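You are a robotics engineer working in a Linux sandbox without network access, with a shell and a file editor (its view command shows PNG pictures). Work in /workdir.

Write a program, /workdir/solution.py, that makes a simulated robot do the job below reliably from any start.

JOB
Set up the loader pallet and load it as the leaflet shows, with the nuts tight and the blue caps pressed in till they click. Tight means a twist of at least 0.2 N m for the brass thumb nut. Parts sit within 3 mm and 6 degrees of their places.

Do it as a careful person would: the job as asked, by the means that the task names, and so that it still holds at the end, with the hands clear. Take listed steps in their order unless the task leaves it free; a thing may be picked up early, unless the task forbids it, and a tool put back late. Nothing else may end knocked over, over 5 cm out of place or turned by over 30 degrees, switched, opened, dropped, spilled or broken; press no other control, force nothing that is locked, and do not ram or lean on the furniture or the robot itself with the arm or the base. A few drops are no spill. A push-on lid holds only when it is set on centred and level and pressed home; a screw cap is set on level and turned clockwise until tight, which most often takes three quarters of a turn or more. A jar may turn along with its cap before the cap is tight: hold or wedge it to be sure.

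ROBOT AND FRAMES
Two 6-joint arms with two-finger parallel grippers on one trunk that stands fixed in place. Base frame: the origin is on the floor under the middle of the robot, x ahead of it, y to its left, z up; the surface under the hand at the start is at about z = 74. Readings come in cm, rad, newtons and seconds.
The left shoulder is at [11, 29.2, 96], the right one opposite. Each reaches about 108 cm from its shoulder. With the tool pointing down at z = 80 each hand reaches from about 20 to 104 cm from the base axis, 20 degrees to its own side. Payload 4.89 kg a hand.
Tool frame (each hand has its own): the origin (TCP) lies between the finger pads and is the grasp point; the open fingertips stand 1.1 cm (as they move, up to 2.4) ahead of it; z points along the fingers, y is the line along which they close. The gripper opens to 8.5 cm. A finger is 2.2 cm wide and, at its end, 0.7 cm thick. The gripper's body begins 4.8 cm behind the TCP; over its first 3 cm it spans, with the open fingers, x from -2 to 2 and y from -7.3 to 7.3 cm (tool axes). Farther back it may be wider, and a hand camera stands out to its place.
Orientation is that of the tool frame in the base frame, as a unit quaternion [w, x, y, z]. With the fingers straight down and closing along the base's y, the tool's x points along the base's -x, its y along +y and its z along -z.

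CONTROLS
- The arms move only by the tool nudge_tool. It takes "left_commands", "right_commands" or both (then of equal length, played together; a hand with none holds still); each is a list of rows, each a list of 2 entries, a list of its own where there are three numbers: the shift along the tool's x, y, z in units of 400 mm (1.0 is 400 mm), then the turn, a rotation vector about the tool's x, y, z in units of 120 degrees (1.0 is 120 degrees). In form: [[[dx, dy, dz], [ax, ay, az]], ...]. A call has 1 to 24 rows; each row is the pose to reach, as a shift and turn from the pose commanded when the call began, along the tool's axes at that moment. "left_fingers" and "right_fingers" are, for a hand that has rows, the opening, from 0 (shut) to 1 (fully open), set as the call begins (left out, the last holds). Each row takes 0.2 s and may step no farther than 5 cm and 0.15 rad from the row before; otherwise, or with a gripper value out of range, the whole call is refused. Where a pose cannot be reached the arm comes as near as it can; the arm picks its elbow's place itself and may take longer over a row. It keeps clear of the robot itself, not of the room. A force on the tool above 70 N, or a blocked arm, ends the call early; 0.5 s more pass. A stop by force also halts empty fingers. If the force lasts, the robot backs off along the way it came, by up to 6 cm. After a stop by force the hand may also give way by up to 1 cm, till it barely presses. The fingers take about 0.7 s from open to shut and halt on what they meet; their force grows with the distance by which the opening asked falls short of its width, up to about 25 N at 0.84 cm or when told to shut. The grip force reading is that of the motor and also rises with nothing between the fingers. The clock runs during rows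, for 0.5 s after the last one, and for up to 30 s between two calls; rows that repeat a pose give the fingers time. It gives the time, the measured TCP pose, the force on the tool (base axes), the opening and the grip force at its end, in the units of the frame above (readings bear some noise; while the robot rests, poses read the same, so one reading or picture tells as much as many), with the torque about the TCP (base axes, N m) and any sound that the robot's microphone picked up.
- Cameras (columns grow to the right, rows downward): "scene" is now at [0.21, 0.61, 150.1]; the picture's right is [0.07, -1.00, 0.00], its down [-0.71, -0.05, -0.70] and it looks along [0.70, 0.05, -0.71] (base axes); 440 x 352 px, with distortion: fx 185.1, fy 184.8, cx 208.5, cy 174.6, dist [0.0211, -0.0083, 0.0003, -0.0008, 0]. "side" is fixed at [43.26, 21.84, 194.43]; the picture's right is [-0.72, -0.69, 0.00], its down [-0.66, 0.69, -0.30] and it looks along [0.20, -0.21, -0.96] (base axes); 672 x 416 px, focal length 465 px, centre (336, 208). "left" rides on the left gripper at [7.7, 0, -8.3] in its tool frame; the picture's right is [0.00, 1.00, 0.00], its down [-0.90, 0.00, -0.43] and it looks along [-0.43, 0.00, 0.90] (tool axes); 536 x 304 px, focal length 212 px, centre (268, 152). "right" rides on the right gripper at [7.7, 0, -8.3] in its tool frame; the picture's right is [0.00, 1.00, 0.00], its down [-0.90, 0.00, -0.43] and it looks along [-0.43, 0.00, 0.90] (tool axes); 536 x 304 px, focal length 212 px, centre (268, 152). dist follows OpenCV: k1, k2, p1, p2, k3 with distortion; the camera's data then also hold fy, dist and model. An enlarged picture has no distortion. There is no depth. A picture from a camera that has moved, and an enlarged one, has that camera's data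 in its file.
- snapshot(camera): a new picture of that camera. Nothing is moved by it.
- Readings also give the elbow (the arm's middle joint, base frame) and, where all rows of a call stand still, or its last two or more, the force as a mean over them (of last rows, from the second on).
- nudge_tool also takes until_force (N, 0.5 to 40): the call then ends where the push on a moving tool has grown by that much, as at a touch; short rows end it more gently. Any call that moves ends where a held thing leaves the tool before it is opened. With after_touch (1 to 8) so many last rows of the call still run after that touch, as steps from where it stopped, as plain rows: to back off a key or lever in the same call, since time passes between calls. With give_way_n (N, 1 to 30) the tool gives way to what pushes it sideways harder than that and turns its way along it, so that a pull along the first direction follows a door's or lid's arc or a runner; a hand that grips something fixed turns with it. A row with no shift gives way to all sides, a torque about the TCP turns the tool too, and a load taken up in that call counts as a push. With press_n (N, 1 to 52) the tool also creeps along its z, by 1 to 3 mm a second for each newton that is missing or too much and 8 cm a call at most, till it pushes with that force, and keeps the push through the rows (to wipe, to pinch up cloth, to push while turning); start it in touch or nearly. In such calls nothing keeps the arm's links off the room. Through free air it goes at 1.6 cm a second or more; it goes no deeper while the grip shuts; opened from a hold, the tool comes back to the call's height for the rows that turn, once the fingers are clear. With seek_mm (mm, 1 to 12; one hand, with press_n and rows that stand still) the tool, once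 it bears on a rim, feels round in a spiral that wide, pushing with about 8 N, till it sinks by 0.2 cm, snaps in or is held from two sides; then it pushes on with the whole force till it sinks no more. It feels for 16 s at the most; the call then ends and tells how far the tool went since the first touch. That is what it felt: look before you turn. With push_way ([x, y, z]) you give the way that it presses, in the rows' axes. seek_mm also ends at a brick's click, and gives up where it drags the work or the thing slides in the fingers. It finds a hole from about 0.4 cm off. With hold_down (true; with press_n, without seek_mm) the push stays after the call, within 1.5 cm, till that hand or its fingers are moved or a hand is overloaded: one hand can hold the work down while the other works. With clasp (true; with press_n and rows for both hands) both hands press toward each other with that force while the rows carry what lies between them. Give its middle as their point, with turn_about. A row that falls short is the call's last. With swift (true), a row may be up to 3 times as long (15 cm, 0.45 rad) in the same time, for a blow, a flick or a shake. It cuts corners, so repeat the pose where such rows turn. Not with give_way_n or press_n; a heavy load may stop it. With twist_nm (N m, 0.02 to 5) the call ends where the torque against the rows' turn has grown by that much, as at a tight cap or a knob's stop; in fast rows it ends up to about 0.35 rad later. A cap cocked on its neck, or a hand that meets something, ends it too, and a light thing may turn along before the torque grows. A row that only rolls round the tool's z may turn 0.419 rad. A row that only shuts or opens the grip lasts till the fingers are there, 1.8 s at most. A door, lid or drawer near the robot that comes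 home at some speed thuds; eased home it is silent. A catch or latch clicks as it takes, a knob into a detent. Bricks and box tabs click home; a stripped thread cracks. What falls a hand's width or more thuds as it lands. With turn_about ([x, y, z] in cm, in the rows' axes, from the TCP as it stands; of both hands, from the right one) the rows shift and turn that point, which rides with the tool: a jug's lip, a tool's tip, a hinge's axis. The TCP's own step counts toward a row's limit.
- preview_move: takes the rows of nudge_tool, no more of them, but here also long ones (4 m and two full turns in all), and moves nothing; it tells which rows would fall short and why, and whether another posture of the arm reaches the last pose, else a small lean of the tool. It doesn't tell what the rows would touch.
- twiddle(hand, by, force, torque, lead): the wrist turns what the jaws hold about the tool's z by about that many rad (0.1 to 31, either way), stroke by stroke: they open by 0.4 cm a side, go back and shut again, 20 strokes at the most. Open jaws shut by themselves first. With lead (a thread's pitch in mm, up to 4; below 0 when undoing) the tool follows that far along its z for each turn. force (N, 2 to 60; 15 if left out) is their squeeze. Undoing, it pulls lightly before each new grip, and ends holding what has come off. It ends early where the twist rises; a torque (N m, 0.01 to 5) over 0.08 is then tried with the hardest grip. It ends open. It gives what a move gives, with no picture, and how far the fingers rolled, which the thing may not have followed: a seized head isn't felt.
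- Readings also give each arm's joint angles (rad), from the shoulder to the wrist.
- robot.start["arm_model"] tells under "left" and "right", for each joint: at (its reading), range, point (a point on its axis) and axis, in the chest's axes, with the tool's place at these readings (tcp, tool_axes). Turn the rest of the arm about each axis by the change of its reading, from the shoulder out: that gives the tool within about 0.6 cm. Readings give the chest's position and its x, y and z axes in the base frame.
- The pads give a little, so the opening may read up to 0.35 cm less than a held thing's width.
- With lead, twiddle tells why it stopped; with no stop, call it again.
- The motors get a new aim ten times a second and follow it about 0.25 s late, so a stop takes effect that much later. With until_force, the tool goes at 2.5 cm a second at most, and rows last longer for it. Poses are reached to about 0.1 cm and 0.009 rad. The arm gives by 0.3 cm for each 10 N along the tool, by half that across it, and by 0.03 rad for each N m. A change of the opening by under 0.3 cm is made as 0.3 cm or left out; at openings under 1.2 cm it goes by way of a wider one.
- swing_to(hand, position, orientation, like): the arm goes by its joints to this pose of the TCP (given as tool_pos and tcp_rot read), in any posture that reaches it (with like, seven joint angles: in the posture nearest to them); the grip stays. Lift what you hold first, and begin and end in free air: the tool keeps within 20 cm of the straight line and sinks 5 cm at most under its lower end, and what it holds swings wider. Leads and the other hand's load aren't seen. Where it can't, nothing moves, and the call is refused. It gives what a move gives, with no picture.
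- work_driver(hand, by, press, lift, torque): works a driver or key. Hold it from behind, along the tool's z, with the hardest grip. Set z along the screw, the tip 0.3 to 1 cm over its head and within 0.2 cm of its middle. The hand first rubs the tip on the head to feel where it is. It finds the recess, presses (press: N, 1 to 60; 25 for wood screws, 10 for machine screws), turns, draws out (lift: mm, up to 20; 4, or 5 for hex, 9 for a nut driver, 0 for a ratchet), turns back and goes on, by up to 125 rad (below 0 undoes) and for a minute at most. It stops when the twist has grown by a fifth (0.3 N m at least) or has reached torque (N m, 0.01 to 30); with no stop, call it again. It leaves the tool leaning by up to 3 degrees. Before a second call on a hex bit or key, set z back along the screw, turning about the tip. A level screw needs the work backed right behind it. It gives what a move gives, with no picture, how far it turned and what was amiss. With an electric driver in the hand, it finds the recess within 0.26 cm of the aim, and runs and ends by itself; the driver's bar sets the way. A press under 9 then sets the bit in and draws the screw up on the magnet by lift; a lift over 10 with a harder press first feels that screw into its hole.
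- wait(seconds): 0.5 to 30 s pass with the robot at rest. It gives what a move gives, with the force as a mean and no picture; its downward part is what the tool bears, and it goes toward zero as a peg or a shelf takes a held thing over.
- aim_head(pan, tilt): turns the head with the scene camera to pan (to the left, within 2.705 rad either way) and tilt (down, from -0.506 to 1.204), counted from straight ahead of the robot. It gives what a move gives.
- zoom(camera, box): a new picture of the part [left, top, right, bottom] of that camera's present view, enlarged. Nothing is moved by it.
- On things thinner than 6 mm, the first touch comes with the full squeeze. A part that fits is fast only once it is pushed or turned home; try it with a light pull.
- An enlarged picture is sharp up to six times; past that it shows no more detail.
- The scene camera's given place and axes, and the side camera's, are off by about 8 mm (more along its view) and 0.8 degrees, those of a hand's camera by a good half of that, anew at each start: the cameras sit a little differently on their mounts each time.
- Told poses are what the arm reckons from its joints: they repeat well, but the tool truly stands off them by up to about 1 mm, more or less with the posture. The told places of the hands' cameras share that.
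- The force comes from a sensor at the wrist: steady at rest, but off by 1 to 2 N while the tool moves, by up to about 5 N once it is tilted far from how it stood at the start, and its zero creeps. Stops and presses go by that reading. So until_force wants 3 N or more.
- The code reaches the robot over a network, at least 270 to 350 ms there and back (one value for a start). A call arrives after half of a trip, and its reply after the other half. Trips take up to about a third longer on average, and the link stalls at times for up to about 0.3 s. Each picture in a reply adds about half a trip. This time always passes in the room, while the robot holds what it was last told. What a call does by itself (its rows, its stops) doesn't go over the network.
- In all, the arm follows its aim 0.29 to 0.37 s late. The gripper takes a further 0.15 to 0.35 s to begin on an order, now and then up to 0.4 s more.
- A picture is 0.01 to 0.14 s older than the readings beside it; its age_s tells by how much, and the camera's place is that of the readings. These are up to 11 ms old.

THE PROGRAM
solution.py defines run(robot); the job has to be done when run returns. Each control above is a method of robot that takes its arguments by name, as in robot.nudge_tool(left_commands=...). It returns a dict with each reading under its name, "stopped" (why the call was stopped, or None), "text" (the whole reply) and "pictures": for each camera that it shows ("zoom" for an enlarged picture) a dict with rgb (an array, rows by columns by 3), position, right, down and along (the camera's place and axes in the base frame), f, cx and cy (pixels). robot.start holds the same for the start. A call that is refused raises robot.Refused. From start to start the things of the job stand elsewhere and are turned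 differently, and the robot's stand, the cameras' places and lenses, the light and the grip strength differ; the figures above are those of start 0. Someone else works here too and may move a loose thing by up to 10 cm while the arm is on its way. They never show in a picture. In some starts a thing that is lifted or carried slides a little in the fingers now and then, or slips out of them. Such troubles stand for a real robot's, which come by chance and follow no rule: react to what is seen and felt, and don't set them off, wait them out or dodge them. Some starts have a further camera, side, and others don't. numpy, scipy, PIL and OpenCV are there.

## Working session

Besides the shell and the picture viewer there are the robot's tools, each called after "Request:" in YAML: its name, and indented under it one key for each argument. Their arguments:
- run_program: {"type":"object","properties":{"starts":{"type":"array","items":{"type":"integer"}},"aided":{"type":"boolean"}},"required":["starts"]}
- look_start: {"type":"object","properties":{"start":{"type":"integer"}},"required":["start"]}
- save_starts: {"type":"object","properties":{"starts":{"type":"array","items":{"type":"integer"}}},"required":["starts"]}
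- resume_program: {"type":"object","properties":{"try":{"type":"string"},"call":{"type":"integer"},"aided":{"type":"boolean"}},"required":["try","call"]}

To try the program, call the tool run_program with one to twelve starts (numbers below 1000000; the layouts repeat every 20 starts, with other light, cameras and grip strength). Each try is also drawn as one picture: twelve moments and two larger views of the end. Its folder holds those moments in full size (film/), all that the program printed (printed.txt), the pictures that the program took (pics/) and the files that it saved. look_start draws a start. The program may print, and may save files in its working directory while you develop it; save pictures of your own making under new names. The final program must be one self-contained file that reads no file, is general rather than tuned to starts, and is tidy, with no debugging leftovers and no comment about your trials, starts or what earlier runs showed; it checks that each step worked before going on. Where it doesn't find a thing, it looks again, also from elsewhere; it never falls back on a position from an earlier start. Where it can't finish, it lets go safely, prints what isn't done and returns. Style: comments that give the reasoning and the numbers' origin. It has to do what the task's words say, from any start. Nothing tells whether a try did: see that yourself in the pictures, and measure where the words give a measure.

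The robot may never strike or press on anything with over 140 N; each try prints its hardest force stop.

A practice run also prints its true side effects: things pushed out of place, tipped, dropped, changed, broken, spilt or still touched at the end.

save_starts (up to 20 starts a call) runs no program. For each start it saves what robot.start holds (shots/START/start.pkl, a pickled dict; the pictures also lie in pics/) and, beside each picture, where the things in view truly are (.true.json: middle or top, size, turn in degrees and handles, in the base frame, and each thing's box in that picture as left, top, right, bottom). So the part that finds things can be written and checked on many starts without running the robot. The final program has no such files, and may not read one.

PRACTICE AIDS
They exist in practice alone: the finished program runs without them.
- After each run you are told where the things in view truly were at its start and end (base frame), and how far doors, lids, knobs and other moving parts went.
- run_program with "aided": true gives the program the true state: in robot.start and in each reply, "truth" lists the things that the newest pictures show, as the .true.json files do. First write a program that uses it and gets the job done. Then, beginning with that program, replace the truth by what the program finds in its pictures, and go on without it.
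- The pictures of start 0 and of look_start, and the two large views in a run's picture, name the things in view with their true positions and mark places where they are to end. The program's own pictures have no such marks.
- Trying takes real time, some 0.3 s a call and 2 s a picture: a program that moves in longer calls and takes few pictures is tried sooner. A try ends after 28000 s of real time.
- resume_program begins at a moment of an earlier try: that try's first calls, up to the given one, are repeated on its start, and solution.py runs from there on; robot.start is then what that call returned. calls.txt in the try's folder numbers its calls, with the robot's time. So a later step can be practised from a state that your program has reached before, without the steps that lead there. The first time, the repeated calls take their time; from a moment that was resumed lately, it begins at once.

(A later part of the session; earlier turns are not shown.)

Request:
run_program:
  starts: [7,8,9,11,12,13,14,15,20,21]
  aided: true

```text
start 7: the program ran to its end; ended at 459 s after 153 calls; force stops 0; side effects: none; picture: runs/017_start7/film.png
truly, at the start (base frame, cm): plate spacer middle [89.5, 13.2, 74.8], turned 84.0 degrees; plate spacer middle [52.3, -12.9, 74.8], turned -40.0 degrees; plate spacer middle [89.5, 20.7, 74.8], turned 43.0 degrees; plate spacer middle [48.2, 25.8, 74.8], turned 159.0 degrees; pocket plate middle [49.0, 17.6, 76.6], turned 118.0 degrees; pocket plate middle [50.5, -32.3, 76.5], turned 102.0 degrees; cast blank middle [79.4, 34.4, 77.7], turned -173.0 degrees; finished hub middle [85.2, -45.3, 77.6], turned -31.0 degrees; cast blank middle [69.2, 18.2, 77.7], turned 19.0 degrees; finished hub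 middle [65.5, -56.0, 77.6], turned -107.0 degrees; cast blank middle [65.0, 35.9, 77.7], turned -178.0 degrees; finished hub middle [80.2, -59.8, 77.6], turned -73.0 degrees; yellow lot marker middle [71.1, -45.3, 76.9], turned 177.0 degrees; brass thumb nut middle [86.4, 3.1, 74.8], turned 131.0 degrees; brass thumb nut middle [59.9, 28.7, 74.8], turned 148.0 degrees; brass thumb nut middle [77.4, 12.0, 74.8], turned -78.0 degrees
truly, at the end (base frame, cm): plate spacer middle [64.6, -0.3, 76.0], turned 58.0 degrees; plate spacer middle [73.4, -27.8, 76.0], turned -70.0 degrees; plate spacer middle [89.5, 20.7, 74.8], turned 43.0 degrees; pocket plate middle [49.0, 17.6, 76.6], turned 118.0 degrees; pocket plate middle [50.5, -32.3, 76.5], turned 102.0 degrees; cast blank middle [79.4, 34.4, 77.7], turned -173.0 degrees; finished hub middle [85.2, -45.3, 77.6], turned -31.0 degrees; cast blank middle [69.2, 18.2, 77.7], turned 19.0 degrees; finished hub middle [65.5, -56.0, 77.6], turned -107.0 degrees; cast blank middle [65.0, 35.9, 77.7], turned -178.0 degrees; finished hub middle [80.2, -59.8, 77.6], turned -73.0 degrees; yellow lot marker middle [71.1, -45.3, 76.9], turned 177.0 degrees; brass thumb nut middle [86.4, 3.1, 74.8], turned 131.0 degrees; brass thumb nut middle [59.9, 28.7, 74.8], turned 148.0 degrees; brass thumb nut middle [77.4, 12.0, 74.8], turned -78.0 degrees; brass thumb nut middle [55.6, 17.0, 74.8], turned -16.0 degrees
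228 a spacer was missed by the fingers
317 a spacer has gone from its place
443 giving up: no spacer can be brought to its site
459 not done: a spacer is not in place; a spacer is not in place; a plate is not in place; a plate is not in place; a nut is not in place; a nut is not in place; a nut is not in place; a nut is not in place; a hub is not in place; a hub is not in place; a hub is not in place; a cap is not in place; a cap is not in place; a cap is not in place; a blank is not in place; a blank is not in place; a blank is not in place; a marker is not in place

start 8: the program ran to its end; ended at 2234 s after 900 calls; force stops 0; side effects: none; picture: runs/017_start8/film.png
truly, at the start (base frame, cm): plate spacer middle [93.7, -4.2, 74.8], turned -137.0 degrees; plate spacer middle [82.0, 40.9, 74.8], turned 76.0 degrees; plate spacer middle [86.7, 42.2, 74.8], turned -10.0 degrees; plate spacer middle [90.8, 38.4, 74.8], turned 160.0 degrees; pocket plate middle [63.4, 22.0, 76.0], turned -82.0 degrees; pocket plate middle [64.7, -19.3, 76.5], turned 46.0 degrees; cast blank middle [90.3, 10.2, 77.7], turned 107.0 degrees; finished hub middle [85.7, -32.1, 77.6], turned 22.0 degrees; cast blank middle [93.1, 23.7, 77.7], turned 46.0 degrees; finished hub middle [89.8, -43.9, 77.6], turned 124.0 degrees; cast blank middle [79.0, 12.9, 77.7], turned -106.0 degrees; finished hub middle [80.8, -61.0, 77.6], turned -50.0 degrees; yellow lot marker middle [94.5, -54.4, 76.9], turned 159.0 degrees; brass thumb nut middle [81.0, 36.4, 74.8], turned 33.0 degrees; brass thumb nut middle [54.0, -7.1, 74.8], turned 115.0 degrees; brass thumb nut middle [82.1, 22.7, 74.8], turned -159.0 degrees
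truly, at the end (base frame, cm): plate spacer middle [83.4, -22.8, 75.9], turned -156.0 degrees; plate spacer middle [74.7, 4.8, 75.9], turned 31.0 degrees; plate spacer middle [83.4, 4.8, 75.9], turned -101.0 degrees; plate spacer middle [74.6, -22.8, 75.9], turned 100.0 degrees; pocket plate middle [83.4, -9.1, 77.8], turned 90.0 degrees; pocket plate middle [74.6, -9.0, 77.8], turned 90.0 degrees; cast blank middle [90.3, 10.2, 77.7], turned 107.0 degrees; finished hub middle [83.4, -17.0, 78.8], turned 38.0 degrees; cast blank middle [93.1, 23.7, 77.7], turned 46.0 degrees; finished hub middle [83.4, -9.4, 78.8], turned 169.0 degrees; cast blank middle [79.0, 12.9, 77.7], turned -106.0 degrees; finished hub middle [83.4, -1.1, 78.8], turned -8.0 degrees; yellow lot marker middle [94.5, -54.4, 76.9], turned 159.0 degrees; brass thumb nut middle [83.4, 4.8, 78.0], turned 68.0 degrees; brass thumb nut middle [74.6, -22.8, 78.0], turned 110.0 degrees; brass thumb nut middle [74.6, 4.8, 78.0], turned -110.0 degrees
218 a spacer has left the fingers
498 a nut has left the fingers
1026 a nut has left the fingers
1276 a hub has left the fingers
1424 a cap has left the fingers
1780 a cap was missed by the fingers
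1825 a cap was missed by the fingers
2226 giving up: a cap is not to be found
2234 not done: a cap is not in place; a blank is not in place; a blank is not in place; a blank is not in place; a marker is not in place

start 9: the program ran to its end; ended at 2087 s after 806 calls; force stops 0; side effects: none; picture: runs/017_start9/film.png
truly, at the start (base frame, cm): plate spacer middle [38.9, -6.8, 74.8], turned 0.0 degrees; plate spacer middle [59.5, 11.8, 74.8], turned 93.0 degrees; plate spacer middle [41.9, 39.3, 74.8], turned 163.0 degrees; plate spacer middle [51.8, 31.2, 74.8], turned 55.0 degrees; pocket plate middle [44.1, 12.1, 76.4], turned -83.0 degrees; pocket plate middle [46.5, -21.0, 76.5], turned 89.0 degrees; cast blank middle [68.6, 12.8, 77.7], turned 88.0 degrees; finished hub middle [71.0, -32.2, 77.6], turned 34.0 degrees; cast blank middle [55.7, 23.2, 77.7], turned 83.0 degrees; finished hub middle [60.3, -47.2, 77.6], turned 15.0 degrees; cast blank middle [66.0, 41.1, 77.7], turned 172.0 degrees; finished hub middle [54.5, -65.4, 77.6], turned 12.0 degrees; yellow lot marker middle [38.5, -40.0, 76.9], turned -6.0 degrees; brass thumb nut middle [53.5, 14.1, 74.8], turned 140.0 degrees; brass thumb nut middle [74.3, 4.4, 74.8], turned -81.0 degrees; brass thumb nut middle [78.5, 20.7, 74.8], turned 125.0 degrees
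truly, at the end (base frame, cm): plate spacer middle [54.6, -22.8, 75.9], turned 0.0 degrees; plate spacer middle [54.6, 4.8, 75.9], turned 63.0 degrees; plate spacer middle [63.4, 4.8, 75.9], turned 116.0 degrees; plate spacer middle [63.3, -22.8, 75.9], turned -177.0 degrees; pocket plate middle [54.6, -9.1, 77.8], turned -90.0 degrees; pocket plate middle [63.3, -9.0, 77.8], turned 90.0 degrees; cast blank middle [54.6, -9.1, 78.9], turned 73.0 degrees; finished hub middle [63.3, -17.0, 78.8], turned 51.0 degrees; cast blank middle [54.6, -17.3, 78.9], turned 53.0 degrees; finished hub middle [63.5, -8.9, 78.8], turned 54.0 degrees; cast blank middle [54.6, -1.0, 78.9], turned 127.0 degrees; finished hub middle [63.4, -1.0, 78.8], turned 73.0 degrees; yellow lot marker middle [58.9, -26.9, 78.1], turned 90.0 degrees; brass thumb nut middle [54.6, 4.8, 78.0], turned -133.0 degrees; brass thumb nut middle [63.4, 4.8, 78.0], turned -100.0 degrees; brass thumb nut middle [63.4, -22.8, 78.0], turned -179.0 degrees
243 a spacer has left the fingers
333 a spacer has left the fingers
539 a plate has left the fingers
596 a nut has left the fingers
1069 there is no room to put down a nut
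1115 a nut has left the fingers
1444 a cap has left the fingers
2019 a marker has left the fingers
2087 done

start 11: the program ran to its end; ended at 1856 s after 730 calls; force stops 0; side effects: none; picture: runs/017_start11/film.png
truly, at the start (base frame, cm): plate spacer middle [43.8, -1.1, 74.8], turned -97.0 degrees; plate spacer middle [75.4, 18.4, 74.8], turned -8.0 degrees; plate spacer middle [71.4, 20.0, 74.8], turned -34.0 degrees; plate spacer middle [63.9, 40.3, 74.8], turned -134.0 degrees; pocket plate middle [45.5, 24.9, 76.0], turned 108.0 degrees; pocket plate middle [52.8, -9.5, 76.3], turned -177.0 degrees; cast blank middle [78.9, 31.3, 77.7], turned 1.0 degrees; finished hub middle [67.5, -27.0, 77.6], turned -144.0 degrees; cast blank middle [69.7, 27.3, 77.7], turned -80.0 degrees; finished hub middle [45.7, -39.9, 77.6], turned -56.0 degrees; cast blank middle [73.0, 45.4, 77.7], turned 135.0 degrees; finished hub middle [63.4, -38.7, 77.6], turned -82.0 degrees; yellow lot marker middle [78.6, -43.3, 76.9], turned -128.0 degrees; brass thumb nut middle [76.5, 8.3, 74.8], turned 146.0 degrees; brass thumb nut middle [49.6, 5.2, 74.8], turned -59.0 degrees; brass thumb nut middle [57.7, 46.0, 74.8], turned -154.0 degrees
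truly, at the end (base frame, cm): plate spacer middle [68.4, -17.8, 75.9], turned -105.0 degrees; plate spacer middle [59.6, 9.8, 75.9], turned -23.0 degrees; plate spacer middle [59.6, -17.8, 75.9], turned -79.0 degrees; plate spacer middle [68.4, 9.8, 75.9], turned -134.0 degrees; pocket plate middle [59.6, -4.0, 77.8], turned 90.0 degrees; pocket plate middle [68.4, -4.0, 77.8], turned 90.0 degrees; cast blank middle [59.7, -11.8, 78.9], turned 113.0 degrees; finished hub middle [68.3, -4.1, 78.8], turned -102.0 degrees; cast blank middle [59.7, -3.9, 78.9], turned -105.0 degrees; finished hub middle [68.5, -12.2, 78.8], turned -27.0 degrees; cast blank middle [59.7, 4.0, 78.9], turned 90.0 degrees; finished hub middle [68.5, 4.0, 78.8], turned -49.0 degrees; yellow lot marker middle [64.0, -21.9, 78.1], turned 90.0 degrees; brass thumb nut middle [59.6, 9.8, 78.0], turned 143.0 degrees; brass thumb nut middle [59.6, -17.8, 78.0], turned -105.0 degrees; brass thumb nut middle [68.4, -17.8, 78.0], turned 110.0 degrees
278 a spacer has left the fingers
629 a nut has left the fingers
831 a nut has left the fingers
1363 a cap has left the fingers
1635 a blank has left the fingers
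1808 a marker did not go in
1855 done

start 12: the program ran to its end; ended at 415 s after 144 calls; force stops 0; side effects: none; picture: runs/017_start12/film.png
truly, at the start (base frame, cm): plate spacer middle [65.3, 17.9, 74.8], turned -74.0 degrees; plate spacer middle [55.5, -5.6, 74.8], turned 172.0 degrees; plate spacer middle [84.9, 0.2, 74.8], turned -132.0 degrees; plate spacer middle [65.4, 34.8, 74.8], turned -94.0 degrees; pocket plate middle [56.0, 26.9, 76.0], turned -91.0 degrees; pocket plate middle [49.0, -29.4, 76.5], turned -74.0 degrees; cast blank middle [80.2, 12.9, 77.7], turned -46.0 degrees; finished hub middle [78.1, -51.6, 77.6], turned 72.0 degrees; cast blank middle [68.9, 10.5, 77.7], turned 166.0 degrees; finished hub middle [68.5, -38.9, 77.6], turned 172.0 degrees; cast blank middle [77.5, 46.3, 77.7], turned 111.0 degrees; finished hub middle [82.7, -62.8, 77.6], turned -9.0 degrees; yellow lot marker middle [85.6, -32.5, 76.9], turned 100.0 degrees; brass thumb nut middle [50.7, -7.1, 74.8], turned 167.0 degrees; brass thumb nut middle [83.7, 25.0, 74.8], turned 93.0 degrees; brass thumb nut middle [73.8, 24.7, 74.8], turned -147.0 degrees
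truly, at the end (base frame, cm): plate spacer middle [73.4, 4.8, 76.0], turned -59.0 degrees; plate spacer middle [64.5, -13.5, 76.0], turned 151.0 degrees; plate spacer middle [64.7, 4.8, 76.0], turned -162.0 degrees; plate spacer middle [64.7, -22.8, 76.0], turned -147.0 degrees; pocket plate middle [56.0, 26.9, 76.0], turned -91.0 degrees; pocket plate middle [49.0, -29.4, 76.5], turned -74.0 degrees; cast blank middle [80.2, 12.9, 77.7], turned -46.0 degrees; finished hub middle [78.1, -51.6, 77.6], turned 72.0 degrees; cast blank middle [68.9, 10.5, 77.7], turned 166.0 degrees; finished hub middle [68.5, -38.9, 77.6], turned 172.0 degrees; cast blank middle [77.5, 46.3, 77.7], turned 111.0 degrees; finished hub middle [82.7, -62.8, 77.6], turned -9.0 degrees; yellow lot marker middle [85.6, -32.5, 76.9], turned 100.0 degrees; brass thumb nut middle [50.7, -7.1, 74.8], turned 167.0 degrees; brass thumb nut middle [83.7, 25.0, 74.8], turned 93.0 degrees; brass thumb nut middle [73.8, 24.7, 74.8], turned -147.0 degrees
247 a spacer has left the fingers
350 a spacer has left the fingers
393 giving up: no spacer can be brought to its site
414 not done: a spacer is not in place; a plate is not in place; a plate is not in place; a nut is not in place; a nut is not in place; a nut is not in place; a nut is not in place; a hub is not in place; a hub is not in place; a hub is not in place; a cap is not in place; a cap is not in place; a cap is not in place; a blank is not in place; a blank is not in place; a blank is not in place; a marker is not in place

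start 13: the program ran to its end; ended at 452 s after 170 calls; force stops 0; side effects: none; picture: runs/017_start13/film.png
truly, at the start (base frame, cm): plate spacer middle [79.7, 50.7, 74.8], turned -75.0 degrees; plate spacer middle [52.8, 40.7, 74.8], turned -146.0 degrees; plate spacer middle [89.9, 23.0, 74.8], turned 55.0 degrees; plate spacer middle [93.3, 34.7, 74.8], turned -29.0 degrees; pocket plate middle [50.9, 19.5, 76.5], turned -93.0 degrees; pocket plate middle [51.3, -14.5, 76.5], turned 74.0 degrees; cast blank middle [75.6, 20.5, 77.7], turned -148.0 degrees; finished hub middle [81.7, -24.5, 77.6], turned -79.0 degrees; cast blank middle [78.1, 32.1, 77.7], turned -166.0 degrees; finished hub middle [68.2, -28.8, 77.6], turned -91.0 degrees; cast blank middle [64.3, 49.7, 77.7], turned -29.0 degrees; finished hub middle [71.2, -57.3, 77.6], turned 18.0 degrees; yellow lot marker middle [78.2, -34.6, 76.9], turned 72.0 degrees; brass thumb nut middle [61.8, 21.9, 74.8], turned -99.0 degrees; brass thumb nut middle [48.0, 39.5, 74.8], turned 77.0 degrees; brass thumb nut middle [69.5, 34.8, 74.8], turned 68.0 degrees
truly, at the end (base frame, cm): plate spacer middle [73.4, -12.8, 76.0], turned -105.0 degrees; plate spacer middle [64.7, -12.8, 75.9], turned 154.0 degrees; plate spacer middle [73.3, 14.8, 76.0], turned 79.0 degrees; plate spacer middle [64.7, 14.8, 75.9], turned -45.0 degrees; pocket plate middle [59.7, 11.5, 77.1], turned -85.0 degrees; pocket plate middle [64.3, 1.0, 78.1], turned 90.0 degrees; cast blank middle [75.6, 20.5, 77.7], turned -148.0 degrees; finished hub middle [81.7, -24.5, 77.6], turned -79.0 degrees; cast blank middle [78.1, 32.1, 77.7], turned -166.0 degrees; finished hub middle [68.2, -28.8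, 77.6], turned -91.0 degrees; cast blank middle [64.3, 49.7, 77.7], turned -29.0 degrees; finished hub middle [71.2, -57.3, 77.6], turned 18.0 degrees; yellow lot marker middle [78.2, -34.6, 76.9], turned 72.0 degrees; brass thumb nut middle [61.8, 21.9, 74.8], turned -99.0 degrees; brass thumb nut middle [48.0, 39.5, 74.8], turned 77.0 degrees; brass thumb nut middle [69.5, 34.8, 74.8], turned 68.0 degrees
206 a spacer was missed by the fingers
423 a plate has left the fingers
443 giving up: no plate can be brought to its site
451 not done: a plate is not in place; a nut is not in place; a nut is not in place; a nut is not in place; a nut is not in place; a hub is not in place; a hub is not in place; a hub is not in place; a cap is not in place; a cap is not in place; a cap is not in place; a blank is not in place; a blank is not in place; a blank is not in place; a marker is not in place

start 14: the program ran to its end; ended at 2086 s after 808 calls; force stops 0; side effects: none; picture: runs/017_start14/film.png
truly, at the start (base frame, cm): plate spacer middle [60.3, 41.9, 74.8], turned -177.0 degrees; plate spacer middle [49.8, 32.5, 74.8], turned 124.0 degrees; plate spacer middle [54.4, 44.9, 74.8], turned 73.0 degrees; plate spacer middle [73.5, 38.9, 74.8], turned 178.0 degrees; pocket plate middle [38.8, 19.9, 76.0], turned -93.0 degrees; pocket plate middle [38.7, -20.4, 76.5], turned -79.0 degrees; cast blank middle [61.0, 23.0, 77.7], turned -33.0 degrees; finished hub middle [66.0, -26.5, 77.6], turned -120.0 degrees; cast blank middle [60.8, 34.5, 77.7], turned -140.0 degrees; finished hub middle [84.6, -29.9, 77.6], turned -91.0 degrees; cast blank middle [61.9, 50.8, 77.7], turned 73.0 degrees; finished hub middle [62.8, -43.0, 77.6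], turned 15.0 degrees; yellow lot marker middle [49.3, -35.5, 76.9], turned 102.0 degrees; brass thumb nut middle [42.3, 0.0, 74.8], turned -110.0 degrees; brass thumb nut middle [68.7, 25.8, 74.8], turned 92.0 degrees; brass thumb nut middle [72.1, 31.8, 74.8], turned 119.0 degrees
truly, at the end (base frame, cm): plate spacer middle [54.6, -12.8, 75.9], turned 113.0 degrees; plate spacer middle [54.6, 14.8, 75.9], turned 73.0 degrees; plate spacer middle [63.4, 14.8, 75.9], turned 43.0 degrees; plate spacer middle [63.4, -12.8, 75.9], turned 133.0 degrees; pocket plate middle [54.7, 1.0, 77.8], turned -90.0 degrees; pocket plate middle [63.4, 1.1, 77.8], turned -90.0 degrees; cast blank middle [61.0, 23.0, 77.7], turned -33.0 degrees; finished hub middle [63.4, 9.1, 78.8], turned 135.0 degrees; cast blank middle [60.8, 34.5, 77.7], turned -140.0 degrees; finished hub middle [74.8, -15.5, 77.6], turned -74.0 degrees; cast blank middle [61.9, 50.8, 77.7], turned 73.0 degrees; finished hub middle [63.5, -7.0, 78.8], turned 56.0 degrees; yellow lot marker middle [49.3, -35.5, 76.9], turned 102.0 degrees; brass thumb nut middle [54.6, -12.8, 78.0], turned -149.0 degrees; brass thumb nut middle [63.4, -12.8, 78.0], turned -165.0 degrees; brass thumb nut middle [54.6, 14.8, 78.0], turned -140.0 degrees
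210 a spacer has left the fingers
322 a spacer has left the fingers
1185 a hub has left the fingers
1307 a hub has left the fingers
2079 giving up: a hub is not to be found
2086 not done: a hub is not in place; a cap is not in place; a cap is not in place; a cap is not in place; a blank is not in place; a blank is not in place; a blank is not in place; a marker is not in place

start 15: the program ran to its end; ended at 2954 s after 1093 calls; force stops 0; side effects: lp blank2 on the floor; picture: runs/017_start15/film.png
truly, at the start (base frame, cm): plate spacer middle [90.9, 41.0, 74.8], turned -96.0 degrees; plate spacer middle [89.6, 17.4, 74.8], turned 166.0 degrees; plate spacer middle [77.3, 31.0, 74.8], turned 119.0 degrees; plate spacer middle [61.0, 26.2, 74.8], turned -51.0 degrees; pocket plate middle [59.4, 7.0, 76.5], turned -100.0 degrees; pocket plate middle [57.9, -30.9, 76.5], turned -95.0 degrees; cast blank middle [78.8, 18.6, 77.7], turned 8.0 degrees; finished hub middle [90.5, -34.8, 77.6], turned -77.0 degrees; cast blank middle [95.0, 25.6, 77.7], turned -77.0 degrees; finished hub middle [80.7, -39.3, 77.6], turned -1.0 degrees; cast blank middle [85.5, 33.4, 77.7], turned -90.0 degrees; finished hub middle [96.1, -54.7, 77.6], turned 108.0 degrees; yellow lot marker middle [72.3, -34.6, 76.9], turned 51.0 degrees; brass thumb nut middle [71.6, 22.3, 74.8], turned 160.0 degrees; brass thumb nut middle [56.4, 31.1, 74.8], turned 56.0 degrees; brass thumb nut middle [86.4, 22.9, 74.8], turned -86.0 degrees
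truly, at the end (base frame, cm): plate spacer middle [74.6, -22.8, 75.9], turned -139.0 degrees; plate spacer middle [83.4, -22.8, 75.9], turned 175.0 degrees; plate spacer middle [74.6, 4.8, 75.9], turned 104.0 degrees; plate spacer middle [83.4, 4.8, 75.9], turned -38.0 degrees; pocket plate middle [74.6, -8.9, 77.8], turned -90.0 degrees; pocket plate middle [83.4, -9.1, 77.8], turned -90.0 degrees; cast blank middle [74.6, -0.9, 78.9], turned -9.0 degrees; finished hub middle [83.5, -9.1, 78.8], turned -53.0 degrees; cast blank middle [74.5, -9.0, 78.9], turned -108.0 degrees; finished hub middle [83.4, -1.1, 78.8], turned 24.0 degrees; cast blank middle [29.9, -23.7, 3.7], turned 104.0 degrees; finished hub middle [83.6, -17.2, 78.8], turned 148.0 degrees; yellow lot marker middle [72.3, -34.6, 76.9], turned 51.0 degrees; brass thumb nut middle [83.4, 4.8, 78.0], turned -155.0 degrees; brass thumb nut middle [74.6, -22.8, 78.0], turned -8.0 degrees; brass thumb nut middle [74.6, 4.8, 78.0], turned 32.0 degrees
335 a spacer has left the fingers
373 a spacer was missed by the fingers
834 a nut has left the fingers
1319 a hub has left the fingers
1595 a blank has left the fingers
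2064 a blank has left the fingers
2946 giving up: a blank is not to be found
2954 not done: a blank is not in place; a marker is not in place

start 20: the program ran to its end; ended at 527 s after 191 calls; force stops 0; side effects: none; picture: runs/017_start20/film.png
truly, at the start (base frame, cm): plate spacer middle [62.2, 45.6, 74.8], turned 7.0 degrees; plate spacer middle [67.1, 23.7, 74.8], turned 174.0 degrees; plate spacer middle [96.5, 35.9, 74.8], turned 52.0 degrees; plate spacer middle [61.1, 35.8, 74.7], turned 92.0 degrees; pocket plate middle [63.8, 45.5, 76.0], turned -113.0 degrees; pocket plate middle [59.9, -21.7, 76.5], turned -80.0 degrees; cast blank middle [84.8, 24.3, 77.7], turned -99.0 degrees; finished hub middle [91.1, -24.2, 77.6], turned -26.0 degrees; cast blank middle [100.3, 27.2, 77.7], turned -14.0 degrees; finished hub middle [91.0, -34.0, 77.6], turned 81.0 degrees; cast blank middle [85.7, 42.0, 77.7], turned -91.0 degrees; finished hub middle [82.9, -44.1, 77.6], turned 92.0 degrees; yellow lot marker middle [63.0, -43.7, 76.9], turned 95.0 degrees; brass thumb nut middle [93.2, 40.3, 74.8], turned -87.0 degrees; brass thumb nut middle [63.9, 3.9, 74.8], turned 88.0 degrees; brass thumb nut middle [92.3, 52.8, 74.8], turned 81.0 degrees
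truly, at the end (base frame, cm): plate spacer middle [83.4, 14.8, 76.0], turned 7.0 degrees; plate spacer middle [83.4, -12.8, 75.9], turned 141.0 degrees; plate spacer middle [74.6, 14.8, 76.0], turned 22.0 degrees; plate spacer middle [74.6, -12.8, 76.0], turned 77.0 degrees; pocket plate middle [72.7, 36.4, 75.1], turned -110.0 degrees; pocket plate middle [74.6, 1.0, 77.8], turned -90.0 degrees; cast blank middle [84.8, 24.3, 77.7], turned -99.0 degrees; finished hub middle [91.1, -24.2, 77.6], turned -26.0 degrees; cast blank middle [100.3, 27.2, 77.7], turned -14.0 degrees; finished hub middle [91.0, -34.0, 77.6], turned 81.0 degrees; cast blank middle [85.7, 42.0, 77.7], turned -91.0 degrees; finished hub middle [82.9, -44.1, 77.6], turned 92.0 degrees; yellow lot marker middle [63.0, -43.7, 76.9], turned 95.0 degrees; brass thumb nut middle [93.2, 40.3, 74.8], turned -87.0 degrees; brass thumb nut middle [63.9, 4.1, 74.8], turned 78.0 degrees; brass thumb nut middle [92.3, 52.8, 74.8], turned 81.0 degrees
240 a spacer has left the fingers
476 a plate has left the fingers
517 giving up: no plate can be brought to its site
526 not done: a plate is not in place; a nut is not in place; a nut is not in place; a nut is not in place; a nut is not in place; a hub is not in place; a hub is not in place; a hub is not in place; a cap is not in place; a cap is not in place; a cap is not in place; a blank is not in place; a blank is not in place; a blank is not in place; a marker is not in place

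start 21: the program ran to its end; ended at 705 s after 230 calls; force stops 0; side effects: none; picture: runs/017_start21/film.png
truly, at the start (base frame, cm): plate spacer middle [62.3, 33.5, 74.8], turned 170.0 degrees; plate spacer middle [52.0, 41.7, 74.8], turned 26.0 degrees; plate spacer middle [89.6, 28.3, 74.8], turned 95.0 degrees; plate spacer middle [93.8, 24.5, 74.8], turned 110.0 degrees; pocket plate middle [48.6, 28.1, 75.9], turned 115.0 degrees; pocket plate middle [59.9, -9.1, 76.3], turned -156.0 degrees; cast blank middle [76.2, 19.2, 77.7], turned 132.0 degrees; finished hub middle [85.0, -56.1, 77.6], turned 174.0 degrees; cast blank middle [74.1, 31.2, 77.7], turned -116.0 degrees; finished hub middle [57.9, -34.3, 77.6], turned -32.0 degrees; cast blank middle [73.6, 45.7, 77.7], turned 41.0 degrees; finished hub middle [54.8, -47.2, 77.6], turned -62.0 degrees; yellow lot marker middle [72.0, -29.6, 76.9], turned 76.0 degrees; brass thumb nut middle [81.1, 10.7, 74.8], turned -158.0 degrees; brass thumb nut middle [63.9, 42.5, 74.8], turned 162.0 degrees; brass thumb nut middle [67.0, 22.5, 74.8], turned -101.0 degrees
truly, at the end (base frame, cm): 
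204 a spacer was missed by the fingers
311 a spacer has left the fingers
425 a spacer has left the fingers
531 a spacer has gone from its place
688 giving up: no spacer can be brought to its site
704 not done: a spacer is not in place; a plate is not in place; a plate is not in place; a nut is not in place; a nut is not in place; a nut is not in place; a nut is not in place; a hub is not in place; a hub is not in place; a hub is not in place; a cap is not in place; a cap is not in place; a cap is not in place; a blank is not in place; a blank is not in place; a blank is not in place; a marker is not in place
```

```bash
cd /workdir; ls; ls dev src runs | head -120; wc -l src/*; cat dev/mk.sh
```

```text
__pycache__
dev
main.py
pics
runs
shots
solution.py
src
start0
dev:
ba1.py
base.py
base2.py
geo.py
lathe.py
lib.py
mk.sh
mont.py
par.sh
prof.py
prof2.py
prof3.py
rect.py
show.py
snap
stats.py
sv.py
t1.py
t10.py
t11.py
t12.py
t2.py
t20.py
t21.py
t22.py
t23.py
t24.py
t25.py
t26.py
t27.py
t3.py
t4.py
t5.py
t6.py
t7.py
t8.py
t9.py
tail.py
x_drop.py
x_skip.py
x_slip.py

runs:
002_start0
003_start0
004_start3
005_start3
006_start0
006_start14
006_start16
006_start6
007_start3
008_start3
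009_start3
010_start3
011_start3
012_start0
012_start15
013_start1
013_start11
013_start12
013_start13
013_start16
013_start19
013_start2
013_start5
013_start6
013_start7
013_start8
013_start9
014_start3
015_start20
015_start21
015_start24
015_start27
015_start28
015_start30
015_start34
015_start36
015_start37
015_start38
016_start0
016_start1
016_start2
016_start3
016_start5
016_start6
017_start11
017_start12
017_start13
017_start14
017_start15
017_start20
017_start21
017_start7
017_start8
017_start9

src:
a_geometry.py
b_vision.py
c_motion.py
d_scene.py
e_finding.py
f_planning.py
g_rig.py
h_job.py
   377 src/a_geometry.py
   286 src/b_vision.py
   196 src/c_motion.py
   174 src/d_scene.py
   225 src/e_finding.py
   306 src/f_planning.py
   197 src/g_rig.py
   404 src/h_job.py
  2165 total
#!/bin/bash
cd /workdir; cat src/[a-z]_*.py > main.py
if [ "$1" = final ]; then cp main.py solution.py; else cat main.py dev/tail.py $1 > solution.py; fi
python3 -m py_compile solution.py
```

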